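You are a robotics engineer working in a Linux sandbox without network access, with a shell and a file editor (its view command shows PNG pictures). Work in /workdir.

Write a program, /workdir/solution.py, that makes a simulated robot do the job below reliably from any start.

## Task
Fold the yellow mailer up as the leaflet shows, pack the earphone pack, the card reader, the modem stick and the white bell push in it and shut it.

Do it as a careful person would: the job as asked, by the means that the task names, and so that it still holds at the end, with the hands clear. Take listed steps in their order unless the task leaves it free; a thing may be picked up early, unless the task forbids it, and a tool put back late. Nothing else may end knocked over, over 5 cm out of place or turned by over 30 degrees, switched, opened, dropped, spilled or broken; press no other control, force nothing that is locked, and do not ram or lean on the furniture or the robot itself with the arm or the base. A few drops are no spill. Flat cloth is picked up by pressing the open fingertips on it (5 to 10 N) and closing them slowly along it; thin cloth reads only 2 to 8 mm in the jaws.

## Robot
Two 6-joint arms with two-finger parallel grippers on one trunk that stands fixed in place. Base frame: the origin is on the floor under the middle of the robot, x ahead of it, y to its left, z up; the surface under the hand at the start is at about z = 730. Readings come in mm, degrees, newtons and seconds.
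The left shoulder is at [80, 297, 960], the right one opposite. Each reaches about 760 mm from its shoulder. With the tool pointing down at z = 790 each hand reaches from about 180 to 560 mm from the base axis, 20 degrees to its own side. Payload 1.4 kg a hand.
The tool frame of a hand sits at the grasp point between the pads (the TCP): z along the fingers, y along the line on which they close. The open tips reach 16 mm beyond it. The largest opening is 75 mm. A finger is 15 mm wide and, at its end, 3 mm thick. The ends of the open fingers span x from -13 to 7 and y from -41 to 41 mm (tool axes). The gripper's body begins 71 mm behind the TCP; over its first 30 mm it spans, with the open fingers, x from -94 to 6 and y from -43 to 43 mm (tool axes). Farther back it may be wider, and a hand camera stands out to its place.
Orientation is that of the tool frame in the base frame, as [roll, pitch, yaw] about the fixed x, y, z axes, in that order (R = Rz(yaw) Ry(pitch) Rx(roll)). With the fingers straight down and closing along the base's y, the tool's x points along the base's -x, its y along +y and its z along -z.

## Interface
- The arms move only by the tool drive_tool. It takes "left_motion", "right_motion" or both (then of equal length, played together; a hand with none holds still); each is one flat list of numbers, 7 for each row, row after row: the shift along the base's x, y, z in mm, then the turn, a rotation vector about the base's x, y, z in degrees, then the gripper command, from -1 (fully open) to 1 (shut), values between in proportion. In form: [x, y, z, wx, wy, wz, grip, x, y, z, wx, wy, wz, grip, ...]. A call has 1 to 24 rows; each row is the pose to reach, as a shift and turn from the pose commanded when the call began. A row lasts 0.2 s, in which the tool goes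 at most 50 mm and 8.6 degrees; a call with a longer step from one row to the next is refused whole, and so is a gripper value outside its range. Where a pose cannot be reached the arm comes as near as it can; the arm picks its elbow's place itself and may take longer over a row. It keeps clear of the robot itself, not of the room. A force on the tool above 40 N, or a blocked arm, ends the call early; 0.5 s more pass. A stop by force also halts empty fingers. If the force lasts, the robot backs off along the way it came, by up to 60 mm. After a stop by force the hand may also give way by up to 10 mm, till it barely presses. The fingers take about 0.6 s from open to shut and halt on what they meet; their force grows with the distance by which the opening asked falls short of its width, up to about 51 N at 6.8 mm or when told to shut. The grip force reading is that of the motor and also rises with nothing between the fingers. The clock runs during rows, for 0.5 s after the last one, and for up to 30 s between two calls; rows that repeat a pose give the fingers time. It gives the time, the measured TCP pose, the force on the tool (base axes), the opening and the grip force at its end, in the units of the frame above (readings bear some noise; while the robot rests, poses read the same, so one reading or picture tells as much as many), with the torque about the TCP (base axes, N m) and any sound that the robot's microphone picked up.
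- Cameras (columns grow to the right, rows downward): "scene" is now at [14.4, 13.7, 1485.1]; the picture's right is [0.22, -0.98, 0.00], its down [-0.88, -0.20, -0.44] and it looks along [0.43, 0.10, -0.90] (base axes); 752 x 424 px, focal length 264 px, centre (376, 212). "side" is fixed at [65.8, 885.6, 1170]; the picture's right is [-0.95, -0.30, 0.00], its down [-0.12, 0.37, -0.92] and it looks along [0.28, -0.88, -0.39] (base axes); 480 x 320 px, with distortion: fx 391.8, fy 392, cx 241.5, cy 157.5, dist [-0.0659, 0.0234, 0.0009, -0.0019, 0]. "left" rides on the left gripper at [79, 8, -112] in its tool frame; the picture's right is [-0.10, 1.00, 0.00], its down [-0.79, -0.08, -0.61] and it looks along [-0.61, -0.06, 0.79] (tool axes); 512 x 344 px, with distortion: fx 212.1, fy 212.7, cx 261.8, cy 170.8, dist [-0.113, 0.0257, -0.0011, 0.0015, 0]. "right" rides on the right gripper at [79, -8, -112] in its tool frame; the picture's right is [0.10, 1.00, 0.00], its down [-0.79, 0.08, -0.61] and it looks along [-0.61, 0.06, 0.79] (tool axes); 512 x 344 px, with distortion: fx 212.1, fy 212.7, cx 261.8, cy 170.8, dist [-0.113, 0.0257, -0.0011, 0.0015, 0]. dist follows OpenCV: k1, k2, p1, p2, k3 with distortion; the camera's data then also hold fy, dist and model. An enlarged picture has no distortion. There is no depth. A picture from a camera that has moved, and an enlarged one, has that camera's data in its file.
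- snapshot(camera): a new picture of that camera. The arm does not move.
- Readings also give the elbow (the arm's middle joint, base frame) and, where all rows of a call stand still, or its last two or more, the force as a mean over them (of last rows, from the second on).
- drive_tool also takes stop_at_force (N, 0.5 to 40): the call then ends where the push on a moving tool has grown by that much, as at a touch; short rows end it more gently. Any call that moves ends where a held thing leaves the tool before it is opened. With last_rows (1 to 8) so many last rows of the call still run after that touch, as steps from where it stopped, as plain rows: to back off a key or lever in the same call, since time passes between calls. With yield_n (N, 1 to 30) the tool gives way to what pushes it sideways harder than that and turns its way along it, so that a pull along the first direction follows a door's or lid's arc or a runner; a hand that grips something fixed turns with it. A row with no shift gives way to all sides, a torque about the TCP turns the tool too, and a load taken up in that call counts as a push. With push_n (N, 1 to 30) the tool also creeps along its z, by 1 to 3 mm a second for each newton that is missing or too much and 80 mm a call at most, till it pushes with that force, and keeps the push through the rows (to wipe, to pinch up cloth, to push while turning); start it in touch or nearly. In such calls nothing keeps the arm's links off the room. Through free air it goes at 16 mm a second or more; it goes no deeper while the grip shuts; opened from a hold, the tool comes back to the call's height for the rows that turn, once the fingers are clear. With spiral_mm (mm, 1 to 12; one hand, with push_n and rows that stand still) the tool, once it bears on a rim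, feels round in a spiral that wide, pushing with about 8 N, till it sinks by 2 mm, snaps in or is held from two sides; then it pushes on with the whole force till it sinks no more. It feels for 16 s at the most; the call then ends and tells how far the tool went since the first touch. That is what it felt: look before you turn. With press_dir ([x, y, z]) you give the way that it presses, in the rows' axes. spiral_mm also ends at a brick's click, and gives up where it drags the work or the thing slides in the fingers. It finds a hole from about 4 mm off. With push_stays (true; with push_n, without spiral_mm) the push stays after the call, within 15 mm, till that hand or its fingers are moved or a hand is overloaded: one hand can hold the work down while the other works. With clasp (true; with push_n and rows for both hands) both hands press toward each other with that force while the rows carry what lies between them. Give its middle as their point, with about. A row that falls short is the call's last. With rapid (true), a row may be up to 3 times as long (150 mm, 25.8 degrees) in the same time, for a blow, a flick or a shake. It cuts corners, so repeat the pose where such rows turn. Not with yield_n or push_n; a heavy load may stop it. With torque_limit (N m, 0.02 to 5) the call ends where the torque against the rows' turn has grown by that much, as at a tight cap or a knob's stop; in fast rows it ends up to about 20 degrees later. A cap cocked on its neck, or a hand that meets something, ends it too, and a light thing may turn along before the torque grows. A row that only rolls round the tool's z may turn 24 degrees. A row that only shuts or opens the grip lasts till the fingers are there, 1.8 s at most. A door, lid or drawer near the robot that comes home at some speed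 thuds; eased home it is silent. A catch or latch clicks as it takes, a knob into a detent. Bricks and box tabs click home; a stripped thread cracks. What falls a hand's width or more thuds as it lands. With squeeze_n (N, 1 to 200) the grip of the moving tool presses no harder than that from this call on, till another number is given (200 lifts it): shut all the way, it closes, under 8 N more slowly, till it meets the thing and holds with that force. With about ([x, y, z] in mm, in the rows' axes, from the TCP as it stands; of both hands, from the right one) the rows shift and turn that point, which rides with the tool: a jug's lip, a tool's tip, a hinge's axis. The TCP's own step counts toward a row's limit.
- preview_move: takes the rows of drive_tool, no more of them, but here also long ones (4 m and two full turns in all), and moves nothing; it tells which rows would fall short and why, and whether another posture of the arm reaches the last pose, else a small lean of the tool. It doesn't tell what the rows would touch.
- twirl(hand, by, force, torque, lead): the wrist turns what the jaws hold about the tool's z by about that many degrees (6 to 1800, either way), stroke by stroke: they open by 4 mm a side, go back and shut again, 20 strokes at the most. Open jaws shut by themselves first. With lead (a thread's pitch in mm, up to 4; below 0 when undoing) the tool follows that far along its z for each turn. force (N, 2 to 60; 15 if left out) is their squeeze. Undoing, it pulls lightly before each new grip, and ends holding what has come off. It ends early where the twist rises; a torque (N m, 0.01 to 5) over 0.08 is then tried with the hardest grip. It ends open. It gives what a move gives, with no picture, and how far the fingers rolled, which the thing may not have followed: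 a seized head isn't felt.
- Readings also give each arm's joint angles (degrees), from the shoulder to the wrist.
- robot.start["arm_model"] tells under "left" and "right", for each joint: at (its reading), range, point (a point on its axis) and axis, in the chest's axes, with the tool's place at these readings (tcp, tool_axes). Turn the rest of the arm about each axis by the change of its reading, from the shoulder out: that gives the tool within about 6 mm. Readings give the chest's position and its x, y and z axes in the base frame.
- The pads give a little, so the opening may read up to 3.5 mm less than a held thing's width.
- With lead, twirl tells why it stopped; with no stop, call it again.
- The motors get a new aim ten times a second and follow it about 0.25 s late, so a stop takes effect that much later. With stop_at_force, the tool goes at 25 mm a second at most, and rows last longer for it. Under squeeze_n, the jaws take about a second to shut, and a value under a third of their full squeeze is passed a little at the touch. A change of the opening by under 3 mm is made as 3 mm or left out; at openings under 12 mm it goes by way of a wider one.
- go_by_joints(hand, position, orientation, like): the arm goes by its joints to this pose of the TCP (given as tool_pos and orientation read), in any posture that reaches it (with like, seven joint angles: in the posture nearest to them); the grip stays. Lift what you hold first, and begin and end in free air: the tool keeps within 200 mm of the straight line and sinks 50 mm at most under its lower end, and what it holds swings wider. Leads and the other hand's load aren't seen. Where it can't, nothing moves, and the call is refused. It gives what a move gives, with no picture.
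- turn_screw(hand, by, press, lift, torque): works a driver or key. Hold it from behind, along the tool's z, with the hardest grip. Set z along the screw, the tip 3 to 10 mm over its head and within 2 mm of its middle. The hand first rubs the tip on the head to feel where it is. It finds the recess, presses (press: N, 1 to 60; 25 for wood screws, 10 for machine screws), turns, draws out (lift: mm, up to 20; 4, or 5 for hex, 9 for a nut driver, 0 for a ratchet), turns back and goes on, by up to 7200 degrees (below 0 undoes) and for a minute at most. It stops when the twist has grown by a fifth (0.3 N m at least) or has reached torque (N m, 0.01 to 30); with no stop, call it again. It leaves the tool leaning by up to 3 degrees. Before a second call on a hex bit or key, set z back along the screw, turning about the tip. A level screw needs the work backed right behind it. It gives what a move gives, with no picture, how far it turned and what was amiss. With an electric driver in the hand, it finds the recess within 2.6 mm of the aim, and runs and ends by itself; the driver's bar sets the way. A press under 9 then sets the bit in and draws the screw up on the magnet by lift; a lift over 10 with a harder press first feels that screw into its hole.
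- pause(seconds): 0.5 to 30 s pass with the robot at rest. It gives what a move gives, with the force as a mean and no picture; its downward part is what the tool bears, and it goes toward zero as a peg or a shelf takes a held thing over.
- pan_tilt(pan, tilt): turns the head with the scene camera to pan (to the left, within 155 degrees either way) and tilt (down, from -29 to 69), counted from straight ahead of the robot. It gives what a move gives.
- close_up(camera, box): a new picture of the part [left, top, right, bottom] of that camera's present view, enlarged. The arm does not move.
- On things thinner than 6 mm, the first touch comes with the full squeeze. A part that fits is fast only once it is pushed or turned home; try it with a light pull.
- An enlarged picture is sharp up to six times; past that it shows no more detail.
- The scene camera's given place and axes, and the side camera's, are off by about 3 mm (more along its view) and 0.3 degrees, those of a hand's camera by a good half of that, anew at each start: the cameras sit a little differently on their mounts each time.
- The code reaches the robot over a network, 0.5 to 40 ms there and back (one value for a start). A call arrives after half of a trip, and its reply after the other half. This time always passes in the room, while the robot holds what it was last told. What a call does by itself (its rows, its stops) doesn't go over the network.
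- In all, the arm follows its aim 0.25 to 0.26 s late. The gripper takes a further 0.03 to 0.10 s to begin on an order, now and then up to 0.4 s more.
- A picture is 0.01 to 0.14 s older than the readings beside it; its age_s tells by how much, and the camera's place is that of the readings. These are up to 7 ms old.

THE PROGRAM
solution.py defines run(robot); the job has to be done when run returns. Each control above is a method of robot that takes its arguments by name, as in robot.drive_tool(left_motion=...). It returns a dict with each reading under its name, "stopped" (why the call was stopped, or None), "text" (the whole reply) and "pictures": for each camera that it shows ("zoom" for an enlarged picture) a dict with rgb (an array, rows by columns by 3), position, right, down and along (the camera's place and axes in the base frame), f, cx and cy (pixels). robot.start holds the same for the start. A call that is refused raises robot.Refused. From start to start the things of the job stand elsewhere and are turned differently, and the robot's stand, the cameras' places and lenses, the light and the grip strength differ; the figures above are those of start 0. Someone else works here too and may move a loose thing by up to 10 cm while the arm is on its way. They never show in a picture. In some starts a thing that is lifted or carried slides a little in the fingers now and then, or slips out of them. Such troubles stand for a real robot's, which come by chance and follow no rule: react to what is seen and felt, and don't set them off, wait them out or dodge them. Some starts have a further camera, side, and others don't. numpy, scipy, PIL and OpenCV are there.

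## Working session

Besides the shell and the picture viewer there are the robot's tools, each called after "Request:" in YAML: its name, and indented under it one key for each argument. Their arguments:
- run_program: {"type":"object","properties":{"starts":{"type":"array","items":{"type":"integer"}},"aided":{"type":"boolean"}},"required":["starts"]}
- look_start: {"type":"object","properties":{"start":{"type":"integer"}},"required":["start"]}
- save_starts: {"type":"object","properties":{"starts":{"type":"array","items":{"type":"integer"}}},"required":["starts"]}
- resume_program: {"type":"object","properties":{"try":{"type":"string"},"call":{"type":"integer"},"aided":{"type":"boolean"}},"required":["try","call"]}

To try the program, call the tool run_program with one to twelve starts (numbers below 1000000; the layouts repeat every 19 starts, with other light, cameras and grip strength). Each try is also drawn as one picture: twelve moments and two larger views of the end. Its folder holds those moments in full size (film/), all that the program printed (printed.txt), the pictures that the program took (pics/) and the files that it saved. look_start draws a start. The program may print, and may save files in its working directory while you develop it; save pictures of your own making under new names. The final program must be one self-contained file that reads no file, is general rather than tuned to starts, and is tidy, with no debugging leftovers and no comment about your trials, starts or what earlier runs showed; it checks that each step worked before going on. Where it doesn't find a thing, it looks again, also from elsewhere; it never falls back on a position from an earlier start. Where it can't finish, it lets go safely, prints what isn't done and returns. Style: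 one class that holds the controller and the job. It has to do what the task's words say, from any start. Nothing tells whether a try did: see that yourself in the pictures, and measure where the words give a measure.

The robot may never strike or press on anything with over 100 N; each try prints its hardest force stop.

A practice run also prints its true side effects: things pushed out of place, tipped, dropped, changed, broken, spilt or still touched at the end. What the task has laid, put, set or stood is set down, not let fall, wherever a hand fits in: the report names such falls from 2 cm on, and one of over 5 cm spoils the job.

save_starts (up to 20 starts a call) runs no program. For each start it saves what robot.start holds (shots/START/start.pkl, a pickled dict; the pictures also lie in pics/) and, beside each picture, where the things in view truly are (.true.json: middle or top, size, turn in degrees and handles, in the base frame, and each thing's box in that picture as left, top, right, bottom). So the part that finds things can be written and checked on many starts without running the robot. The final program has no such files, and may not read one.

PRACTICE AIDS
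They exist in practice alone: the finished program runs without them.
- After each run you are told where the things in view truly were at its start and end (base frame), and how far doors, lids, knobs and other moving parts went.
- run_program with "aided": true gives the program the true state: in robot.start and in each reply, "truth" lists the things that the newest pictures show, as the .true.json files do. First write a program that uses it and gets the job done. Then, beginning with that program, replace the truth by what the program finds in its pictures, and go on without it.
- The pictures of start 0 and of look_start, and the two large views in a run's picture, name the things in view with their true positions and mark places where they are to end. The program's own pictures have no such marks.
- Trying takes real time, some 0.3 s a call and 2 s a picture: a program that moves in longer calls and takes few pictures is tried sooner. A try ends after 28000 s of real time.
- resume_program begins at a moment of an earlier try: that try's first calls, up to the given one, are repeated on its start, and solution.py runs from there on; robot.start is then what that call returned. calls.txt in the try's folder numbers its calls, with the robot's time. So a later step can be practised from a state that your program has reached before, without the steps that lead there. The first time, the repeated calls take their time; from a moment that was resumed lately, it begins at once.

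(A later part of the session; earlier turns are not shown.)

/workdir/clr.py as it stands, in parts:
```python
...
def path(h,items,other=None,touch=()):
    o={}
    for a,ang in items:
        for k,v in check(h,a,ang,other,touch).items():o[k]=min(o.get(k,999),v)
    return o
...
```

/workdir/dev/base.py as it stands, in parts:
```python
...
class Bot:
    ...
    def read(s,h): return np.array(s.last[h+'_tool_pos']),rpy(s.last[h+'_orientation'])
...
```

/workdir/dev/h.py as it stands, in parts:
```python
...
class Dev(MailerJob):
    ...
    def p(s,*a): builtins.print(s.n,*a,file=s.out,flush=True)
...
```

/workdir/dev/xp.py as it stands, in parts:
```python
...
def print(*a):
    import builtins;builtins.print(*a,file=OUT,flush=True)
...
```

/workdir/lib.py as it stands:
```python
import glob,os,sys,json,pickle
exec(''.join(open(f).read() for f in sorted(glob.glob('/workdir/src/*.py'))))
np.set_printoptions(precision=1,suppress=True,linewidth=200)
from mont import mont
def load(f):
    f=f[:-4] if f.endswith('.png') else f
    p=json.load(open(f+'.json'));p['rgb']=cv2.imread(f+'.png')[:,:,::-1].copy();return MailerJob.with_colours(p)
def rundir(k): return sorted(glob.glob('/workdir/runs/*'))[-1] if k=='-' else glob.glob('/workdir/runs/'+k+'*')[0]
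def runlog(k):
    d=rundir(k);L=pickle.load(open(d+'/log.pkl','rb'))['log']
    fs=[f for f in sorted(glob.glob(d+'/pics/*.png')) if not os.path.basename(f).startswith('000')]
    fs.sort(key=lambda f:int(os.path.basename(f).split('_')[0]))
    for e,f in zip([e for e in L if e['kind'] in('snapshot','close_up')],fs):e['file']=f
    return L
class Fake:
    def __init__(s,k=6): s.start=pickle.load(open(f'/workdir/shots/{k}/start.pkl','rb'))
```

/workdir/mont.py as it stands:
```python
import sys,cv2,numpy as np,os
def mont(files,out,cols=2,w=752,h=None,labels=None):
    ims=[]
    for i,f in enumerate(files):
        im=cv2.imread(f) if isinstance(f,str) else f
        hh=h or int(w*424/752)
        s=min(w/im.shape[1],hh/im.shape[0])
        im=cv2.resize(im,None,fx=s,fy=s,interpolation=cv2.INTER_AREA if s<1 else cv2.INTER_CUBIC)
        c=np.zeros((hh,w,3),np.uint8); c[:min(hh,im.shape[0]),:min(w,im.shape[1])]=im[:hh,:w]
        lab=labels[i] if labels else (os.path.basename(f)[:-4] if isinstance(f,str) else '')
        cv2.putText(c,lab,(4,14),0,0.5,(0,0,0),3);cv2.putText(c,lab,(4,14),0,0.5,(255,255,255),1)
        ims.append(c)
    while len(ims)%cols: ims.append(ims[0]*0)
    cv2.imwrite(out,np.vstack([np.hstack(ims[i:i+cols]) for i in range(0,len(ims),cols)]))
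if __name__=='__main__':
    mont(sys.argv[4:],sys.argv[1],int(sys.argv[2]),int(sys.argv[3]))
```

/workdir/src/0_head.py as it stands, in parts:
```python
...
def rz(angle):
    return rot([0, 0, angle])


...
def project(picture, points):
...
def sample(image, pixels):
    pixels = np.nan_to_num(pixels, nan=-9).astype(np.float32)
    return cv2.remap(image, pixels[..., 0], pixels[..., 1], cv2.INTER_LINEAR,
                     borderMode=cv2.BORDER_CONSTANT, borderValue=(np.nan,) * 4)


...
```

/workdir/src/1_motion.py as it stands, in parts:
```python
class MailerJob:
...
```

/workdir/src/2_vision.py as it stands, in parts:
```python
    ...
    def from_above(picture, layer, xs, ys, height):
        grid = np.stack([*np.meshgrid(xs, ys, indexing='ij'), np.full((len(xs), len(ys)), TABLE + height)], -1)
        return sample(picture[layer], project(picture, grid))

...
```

```bash
cd /workdir && cat > /tmp/c.py <<'E'
exec(open('lib.py').read())
np.set_printoptions(precision=2)
R={}
for k in range(19):
  for cam in('scene','left','right'):
    f=glob.glob(f'shots/{k}/pics/*{cam}.png')[0];p=load(f)
    T=json.load(open(f[:-4]+'.true.json'));T=T if isinstance(T,list) else T.get('things',T)
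    top=MailerJob.from_above(p,'smooth',np.arange(250,650,4.),np.arange(-450,450,4.),0).reshape(-1,3);top=top[np.isfinite(top[:,0])]
    top=top[(top[:,2]>top[:,0])&(top.max(1)>60)]
    if len(top)<500:continue
    tab=np.median(top,0);R.setdefault('table '+cam[0],[]).append(np.r_[tab[1]/100,tab[0]/tab[1],tab[2]/tab[1]])
    def add(n,c):c=c/tab;R.setdefault(n,[]).append(np.r_[c[1],c[0]/c[1],c[2]/c[1]])
    if cam!='scene':continue
    al=MailerJob.from_above(p,'smooth',np.arange(250,600,3.),np.arange(-450,450,3.),0).reshape(-1,3);al=al[np.isfinite(al[:,0])]
    for t in T:
        if t['name'][0] in 'ecmw':
            c=np.array(t['centre'])+[0,0,8];pts=c+np.array([[a,b,0] for a in(-20,-16,16,20) for b in(-7,0,7)])@rz(t['yaw']).T
            v=np.nanmedian(sample(p['smooth'],project(p,pts)[None])[0],0)
            if np.isfinite(v[0]):add(t['name'],v)
for n,v in R.items():v=np.array(v);print(n,len(v),*np.percentile(v,[0,15,50,85,100],axis=0).T)
mont([glob.glob(f'shots/{k}/pics/*scene.png')[0] for k in(5,11,13,15)],'v/a.png',2,752,424)
E
python3 /tmp/c.py 2>&1 | grep -v Warn
```

```text
table s 19 [1.04 1.19 1.37 1.49 1.65] [0.77 0.8  0.84 0.87 0.9 ] [1.04 1.07 1.11 1.14 1.19]
earphone pack 19 [0.34 0.48 1.1  1.17 1.44] [0.68 0.73 0.82 1.17 1.21] [0.88 0.91 0.93 0.95 0.96]
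card reader 19 [0.35 0.4  0.51 0.57 0.6 ] [1.18 1.32 2.91 3.36 3.59] [0.78 0.8  0.83 0.89 0.9 ]
modem stick 19 [0.25 0.32 0.36 0.48 0.62] [1.01 1.05 1.16 1.2  1.33] [0.77 0.91 0.95 0.99 1.01]
white bell push 19 [0.35 1.52 1.74 1.89 1.97] [1.13 1.16 1.21 1.23 1.25] [0.84 0.85 0.86 0.91 0.94]
table l 19 [1.05 1.21 1.38 1.56 1.71] [0.8  0.82 0.85 0.88 0.9 ] [1.02 1.06 1.11 1.15 1.17]
table r 19 [1.18 1.25 1.39 1.57 1.63] [0.79 0.83 0.86 0.88 0.9 ] [1.04 1.07 1.1  1.15 1.17]
```

View /workdir/v/a.png

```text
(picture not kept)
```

```bash
cd /workdir && ls src && cat > /tmp/c.py <<'E'
exec(open('lib.py').read())
rows=[]
for k in (1,4,9,11,13,15,17):
    f=glob.glob(f'shots/{k}/pics/*scene.png')[0];p=load(f)
    T=json.load(open(f[:-4]+'.true.json'));T=T if isinstance(T,list) else T.get('things',T)
    r=[]
    for t in sorted(T,key=lambda t:t['name']):
        if t['name'][0] in 'ecmw':
            x,y,_=t['centre'];r.append(np.nan_to_num(MailerJob.from_above(p,'smooth',np.arange(x+50,x-50,-1.),np.arange(y+50,y-50,-1.),16)))
            if t['name'][0]=='e':q=r[-1][35:65,35:65].reshape(-1,3);print(k,np.percentile(q,[15,50],axis=0).astype(int).tolist(),np.median(r[-1][:8].reshape(-1,3),0))
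    rows.append(np.vstack(r))
cv2.imwrite('v/a.png',np.hstack(rows)[:,:,::-1].astype(np.uint8))
E
python3 /tmp/c.py; python3 - <<'E'
import sys;sys.path.insert(0,'/workdir')
import cv2,numpy as np
a=cv2.imread('/workdir/v/a.png');b=cv2.imread('/workdir/runs/059_start4/pics/005_scene.png')
cv2.imwrite('/workdir/v/a.png',np.hstack([a,b[:400]]))
E
```

```text
0_head.py
1_motion.py
2_vision.py
3_hands.py
4_walls.py
5_sides.py
7_shut.py
8_run.py
1 [[70, 131, 135], [79, 135, 138]] [140.5 147.8 146.7]
4 [[66, 134, 144], [71, 138, 149]] [101.8 129.9 148. ]
9 [[70, 130, 136], [81, 135, 140]] [127.2 141.6 153.8]
11 [[74, 142, 157], [85, 144, 160]] [134.  160.7 186.1]
13 [[72, 138, 143], [79, 142, 147]] [131.  144.8 155.7]
15 [[61, 125, 138], [77, 141, 153]] [188.7 188.2 183.2]
17 [[57, 113, 124], [66, 119, 128]] [108.9 129.6 150.4]
```

View /workdir/v/a.png

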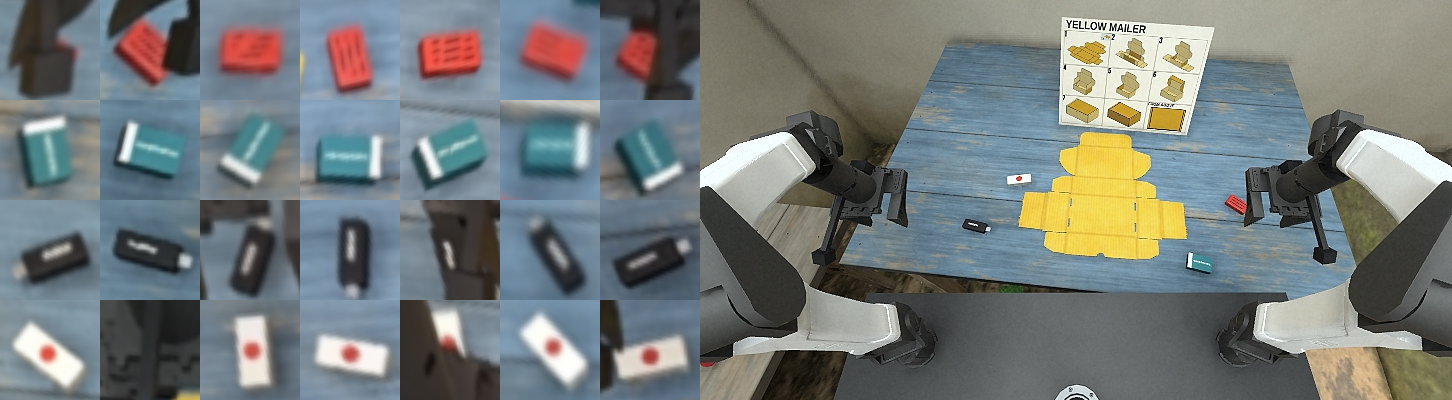

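```bash
cd /workdir && wc -l src/*.py dev/*.py && cat src/0_head.py
```

```text
   308 src/0_head.py
   134 src/1_motion.py
   204 src/2_vision.py
   129 src/3_hands.py
   179 src/4_walls.py
   149 src/5_sides.py
    75 src/7_shut.py
    13 src/8_run.py
    86 dev/base.py
    28 dev/e1.py
    13 dev/e2.py
    80 dev/h.py
     1 dev/res.py
     2 dev/s1.py
     2 dev/s2.py
    11 dev/s3.py
    87 dev/vis.py
     5 dev/x1.py
     7 dev/x2.py
    16 dev/x3.py
    22 dev/x4.py
    15 dev/x5.py
     9 dev/x6.py
    12 dev/x7.py
    46 dev/x8.py
    48 dev/x9.py
    46 dev/xp.py
    10 dev/y1.py
    27 dev/y2.py
    21 dev/y3.py
    12 dev/y4.py
    58 dev/z0.py
    61 dev/z1.py
    84 dev/z2.py
  2000 total
"""Fold the yellow mailer, pack the four things in it and shut it.

Lengths are in mm, angles in degrees, forces in N. The mailer's own frame has its origin on the table
under the middle of the base, x toward the lid and y to the left. Moves are written for the left hand
and mirrored for the right one.
"""
import contextlib
import itertools
import re
from collections import namedtuple

import cv2
import numpy as np
from scipy.spatial.transform import Rotation

LEFT, RIGHT = 'left', 'right'
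HANDS = (LEFT, RIGHT)
SIDE = {LEFT: 1, RIGHT: -1}
OTHER = {LEFT: RIGHT, RIGHT: LEFT}
TABLE = 730.0
CARD = 3.0
FULL = 75.0
WORK_POSE = np.array([372.0, 0, 0])
SHUTTING_POSE = np.array([408.0, 0, 0])
OWN_BODY = np.array([[168, 400, 875], [168, -400, 875], [60, -400, 875], [60, 400, 875.0]])
# What a pixel shows: no mailer, a face, a cut edge or a step in shading; and the cost of drawing one where another is seen.
BARE, FACE, CUT, STEP, HIDDEN = range(5)
MISMATCH = np.array([[0, 1, 0.5, 1], [1, 0, 0.8, 0.6], [0.8, 0.5, 0, 0.3], [1, 0.1, 0.4, 0]])
DOWN = np.diag([-1.0, 1.0, -1.0])

JOINT_LOW = np.array([-146, -86, 20, -86, 4, -116.0])
JOINT_HIGH = np.array([171, 116, 173, 86, 176, 116.0])
JOINT_HOME = np.array([0, 0, 90, 90, 90, 0.0])
JOINT_POINTS = np.array([[60, 0, 919.1], [80, 0, 960], [80, 0, 1224], [325, 0, 1284], [364.5, 0, 1210], [325, 0, 1174.7]])
STIFFNESS = np.array([80, 75, 80, 20, 20, 20.0])
STICTION = np.array([0.24, 0.74, 0.57, 0.48, 0.44, 0.48])
ARM_PRIOR = np.array([3] * 6 + [6, 6, 3] + [2.5] * 3 + [0.5, 0.5, 0.7])

# A fingertip's place: point, the tool's rotation, opening, the tip's shift along the jaws, push.
Aim = namedtuple('Aim', 'point rotation opening shift force')
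Panel = namedtuple('Panel', 'parent hinge axis outline')
# A fold: a point on the crease, and the way that the flap points at 0 and at 90 degrees.
Fold = namedtuple('Fold', 'point outward up')
X, Y, Z = np.eye(3)


def rot(vector):
    return cv2.Rodrigues(np.radians(np.array(vector, float)))[0]


def rx(angle):
    return rot([angle, 0, 0])


def ry(angle):
    return rot([0, angle, 0])


def rz(angle):
    return rot([0, 0, angle])


def rotvec(matrix):
    return np.degrees(Rotation.from_matrix(matrix).as_rotvec())


def sin(angle):
    return np.sin(np.radians(angle))


def cos(angle):
    return np.cos(np.radians(angle))


def unit(vector):
    return vector / max(np.linalg.norm(vector), 1e-6)


def between(a, b, part):
    """The aim that lies this part of the way from one aim to another."""
    turn = rot(part * rotvec(b.rotation @ a.rotation.T)) @ a.rotation
    return Aim(*[u + part * (v - u) for u, v in zip(a, b)])._replace(rotation=turn)


def chain(hand, joints):
    """The tool's place and rotation, and a point on each joint's axis and that axis."""
    side = SIDE[hand]
    homes = JOINT_POINTS + [0, 300 * side, 0]
    directions = np.array([[0, 0, -side], [0, 1, 0], [0, 1, 0], [0, 1, 0], [side, 0, 0], [0, 0, side]], float)
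    turn, shift, points, axes = np.eye(3), np.zeros(3), [], []
    for home, direction, angle in zip(homes, directions, joints - JOINT_HOME):
        points.append(turn @ home + shift)
        axes.append(turn @ direction)
        step = rot(direction * angle)
        shift = shift + turn @ (home - step @ home)
        turn = turn @ step
    return turn @ [281, 300 * side, 1043.7] + shift, turn @ DOWN, np.array(points), np.array(axes)


def inverse(hand, point, rotation, tip, joints):
    """Joint angles near the given ones that bring a tip of the tool to a point. At a joint's limit the tool leans."""
    for _ in range(40):
        at, turn, points, axes = chain(hand, joints)
        at = at + turn @ tip
        miss = np.r_[point - at, 25 * np.radians(rotvec(rotation @ turn.T))]
        jacobian = np.vstack([np.cross(axes, at - points).T, 25 * axes.T])
        for _ in range(2):
            step = np.degrees(np.linalg.solve(jacobian.T @ jacobian + 4 * np.eye(6), jacobian.T @ miss))
            jacobian[:, np.where(step < 0, joints <= JOINT_LOW, joints >= JOINT_HIGH)] = 0
        if np.abs(step).max() < 0.005:
            break
        joints = np.clip(joints + step * min(1, 15 / np.abs(step).max()), JOINT_LOW, JOINT_HIGH)
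    return joints


def arm_errors(hand, joints, camera=False):
    """How joint offsets, a shifted base, a shifted camera and a tilted base displace and turn the tool or its camera."""
    at, turn, points, axes = chain(hand, joints)
    shift = np.hstack([np.radians(np.cross(axes, at - points).T), np.eye(3), camera * turn,
                       np.radians(np.cross(np.eye(3), at - points[0]).T)])
    return np.vstack([shift, np.hstack([axes.T, np.zeros((3, 6)), np.eye(3)])])


def mailer_panels():
    """The flat blank as a tree of hinged panels."""
    def mirrored(outline):
        return [(x, -y) for x, y in reversed(outline)]

    def both(outline):
        return outline + mirrored(outline)

    panels = {
        'base': Panel(None, (0, 0), (1, 0), both([(-61.5, 98.2), (61.5, 98.2)])),
        'front': Panel('base', (-61.5, 0), (0, 1), both(
            [(-113.5, 2), (-115, 5.6), (-118.6, 9.2), (-124.3, 11), (-124.3, 95.3), (-61.5, 95.3)])),
        'back': Panel('base', (61.5, 0), (0, -1), both([(61.5, 95.3), (124.5, 95.3)])),
        'lid': Panel('back', (124.5, 0), (0, -1), both([(124.5, 87.7), (243.5, 87.7)])),
        'flap': Panel('lid', (243.5, 0), (0, -1), both(
            [(243.5, 82.3), (279, 82.3), (287.5, 80.5), (294.5, 76), (299, 69), (300.8, 60.5)])),
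    }
    for hand, side in SIDE.items():
        for name, parent, y, outline in (
                ('front ear', 'front', 95.3,
                 [(-122.3, 95.3), (-120.3, 127), (-106.5, 152.3), (-69, 152.3), (-64.3, 148), (-64.3, 95.3)]),
                ('back ear', 'back', 95.3,
                 [(64.5, 95.3), (64.5, 148), (69, 152.3), (106.5, 152.3), (120.5, 127), (122.3, 95.3)]),
                ('wing', 'lid', 87.7, [(127, 87.7), (128.7, 96), (132.8, 105), (140, 114), (152, 125), (165, 133.5),
                                       (178, 140.7), (218.8, 140.7), (237.4, 87.7)]),
                ('outer', 'base', 98.2,
                 [(-61.5, 98.2), (-63.2, 104), (-63.2, 161.5), (63.2, 161.5), (63.2, 104), (61.5, 98.2)]),
                ('top', hand + ' outer', 161.5, [(-58.8, 161.5), (-58.6, 168.3), (58.6, 168.3), (58.8, 161.5)]),
                ('inner', hand + ' top', 168.3, [(-58.6, 168.3), (-55.7, 229), (55.7, 229), (58.6, 168.3)])):
            panels[f'{hand} {name}'] = Panel(parent, (0, y * side), (side, 0), outline if side > 0 else mirrored(outline))
    return {name: panel._replace(outline=np.array(panel.outline, float)) for name, panel in panels.items()}


PANELS = mailer_panels()


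def panel_frames(pose, angles):
    """For each panel the rotation and shift that take the flat blank's points to the base frame."""
    frames = {'base': (rz(pose[2]), np.array([pose[0], pose[1], TABLE + CARD / 2]))}
    for name, panel in PANELS.items():
        if panel.parent:
            turn, shift = frames[panel.parent]
            fold, hinge = rot(np.r_[panel.axis, 0] * angles.get(name, 0)), np.r_[panel.hinge, 0]
            frames[name] = turn @ fold, shift + turn @ (hinge - fold @ hinge)
    return frames


def on_flap(fold, angle, radius, gap=0.0):
    """A point on a turned flap's outer face or a gap off it, and the ways along the flap and into the fold."""
    along = cos(angle) * fold.outward + sin(angle) * fold.up
    inward = cos(angle) * fold.up - sin(angle) * fold.outward
    return fold.point + radius * along - (CARD / 2 + gap) * inward, along, inward


SIDE_FOLD = Fold(np.array([0, 98.2, CARD / 2]), Y, Z)


def wall_fold(end, y):
    """The front (-1) or back (1) wall's fold."""
    return Fold(np.array([61.5 * end, y, CARD / 2]), end * X, Z)


def base_fold(y):
    """The back crease, with the base as the part that turns."""
    return wall_fold(1, y)._replace(outward=-X)


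def lid_fold(y):
    return Fold(np.array([61.5, y, 64.5]), Z, -X)


def flap_fold(lid, y):
    return Fold(*on_flap(lid_fold(y), lid, 119, -CARD / 2))


def ear_fold(end, wall, height):
    point, _, inward = on_flap(wall_fold(end, 95.3), wall, height, -CARD / 2)
    return Fold(point, Y, inward)


def wing_fold(lid, height):
    point, _, inward = on_flap(lid_fold(87.7), lid, height, -CARD / 2)
    return Fold(point, Y, inward)


def inside(outline, points):
    a, b, x, y = outline, np.roll(outline, -1, 0), points[..., :1], points[..., 1:2]
    with np.errstate(all='ignore'):
        crossing = a[:, 0] + (y - a[:, 1]) * (b[:, 0] - a[:, 0]) / (b[:, 1] - a[:, 1])
        return (((a[:, 1] > y) != (b[:, 1] > y)) & (x < crossing)).sum(-1) % 2 == 1


def rim(outline, step):
    """Points along an outline, each with its outward direction."""
    after = np.roll(outline, -1, 0)
    sense = np.sign(np.sum(outline[:, 0] * after[:, 1] - outline[:, 1] * after[:, 0]))
    rows = []
    for a, b in zip(outline, after):
        length = np.linalg.norm(b - a)
        count, (x, y) = int(round(length / step)), sense * (b - a) / length
        rows += [np.r_[a + (b - a) * (i + 0.5) / count, y, -x] for i in range(count)]
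    return np.array(rows)


def blank_rim(step):
    """The same for the outer edge of the whole flat blank, without the tabs."""
    rows = np.vstack([rim(panel.outline, step) for panel in PANELS.values()])
    for reach in (1.5, 5.5):
        rows = rows[~np.any([inside(p.outline, rows[:, :2] + reach * rows[:, 2:]) for p in PANELS.values()], 0)]
    return rows[~((np.abs(rows[:, 1]) > 228) & (np.abs(np.abs(rows[:, 0]) - 32) < 14))]


def project(picture, points):
    offset = points - picture['position']
    depth = offset @ picture['along']
    depth = np.where(depth > 5, depth, np.nan)
    x, y = offset @ picture['right'] / depth, offset @ picture['down'] / depth
    if picture.get('dist') is not None:
        k1, k2, p1, p2, k3 = picture['dist']
        r = x * x + y * y
        gain = 1 + k1 * r + k2 * r * r + k3 * r ** 3
        x, y = x * gain + 2 * p1 * x * y + p2 * (r + 2 * x * x), y * gain + p1 * (r + 2 * y * y) + 2 * p2 * x * y
    return np.stack([picture['cx'] + picture['f'] * x, picture['cy'] + picture.get('fy', picture['f']) * y], -1) - 0.5


def displaced(picture, change, about):
    """The picture with its camera shifted by change[:3] and turned by change[3:] about a point."""
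    turn = rot(change[3:])
    axes = {key: turn @ picture[key] for key in ('right', 'down', 'along')}
    return {**picture, **axes, 'position': about + change[:3] + turn @ (picture['position'] - about)}


def sample(image, pixels):
    pixels = np.nan_to_num(pixels, nan=-9).astype(np.float32)
    return cv2.remap(image, pixels[..., 0], pixels[..., 1], cv2.INTER_LINEAR,
                     borderMode=cv2.BORDER_CONSTANT, borderValue=(np.nan,) * 4)


def side_states(hand):
    """How a side may be at rest: from flat, over sprung back by more or less, to latched."""
    states = [dict(zip((f'{hand} outer', f'{hand} top', f'{hand} inner'), angles)) for angles in
              ((0, 0, 0), (18, 0, 0), (40, 0, 0), (50, 20, 5), (52, 22, 52), (51, 41, 67), (90, 88, 92))]
    return states[:-1] + [states[-1] | dict.fromkeys(('front', 'back', f'{hand} front ear', f'{hand} back ear'), 90)]


def cut_edges(name):
    """Which sides of a panel's outline are cut, not creased."""
    outline = PANELS[name].outline
    middles = (outline + np.roll(outline, -1, 0)) / 2
    creases = [panel for other, panel in PANELS.items() if panel.parent and name in (other, panel.parent)]
    return np.all([np.abs((middles - panel.hinge) @ panel.axis[::-1]) > 0.1 for panel in creases], 0)


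CUTS = {name: cut_edges(name) for name in PANELS}
LAYERS = sorted(PANELS, key=lambda name: 'base outer front back lid flap ear top inner wing'.index(name.split()[-1]))


def drawing(picture, pose, angles):
    """What each pixel would show of the mailer. Panels seen from inside go first, in the order of their layers."""
    frames, faces = panel_frames(pose, angles), []
    for layer, name in enumerate(LAYERS):
        turn, shift = frames[name]
        facing = np.sign((picture['position'] - shift) @ turn[:, 2])
        outline = PANELS[name].outline @ turn[:, :2].T + shift
        faces.append((-facing, facing * layer, name, outline[:, None] + np.outer([facing, -facing], CARD / 2 * turn[:, 2])))
    faces.sort()
    pixels = (16 * project(picture, np.vstack([face[-1] for face in faces]))).astype(np.int32)
    kinds = np.full(picture['rgb'].shape[:2], BARE, np.uint8)
    for *_, name, corners in faces:
        ends, pixels = pixels[:len(corners)], pixels[len(corners):]
        cv2.fillPoly(kinds, list(np.hstack([ends, np.vstack([ends[1:], ends[:1]])[:, ::-1]])[CUTS[name]]), CUT, shift=4)
        cv2.fillPoly(kinds, [ends[:, 0].copy()], FACE, shift=4)
        cv2.polylines(kinds, [ends[:, 0].copy()], True, STEP, shift=4)
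    return kinds


def misfit(picture, pose, angles):
    """Roughly the number of pixels that speak against this state of the mailer."""
    return np.sum(MISMATCH * cv2.calcHist([drawing(picture, pose, angles), picture['kinds']], [0, 1], None, [4, 4], [0, 4, 0, 4]))


class Unfinished(Exception):
    """A step that did not work."""
```

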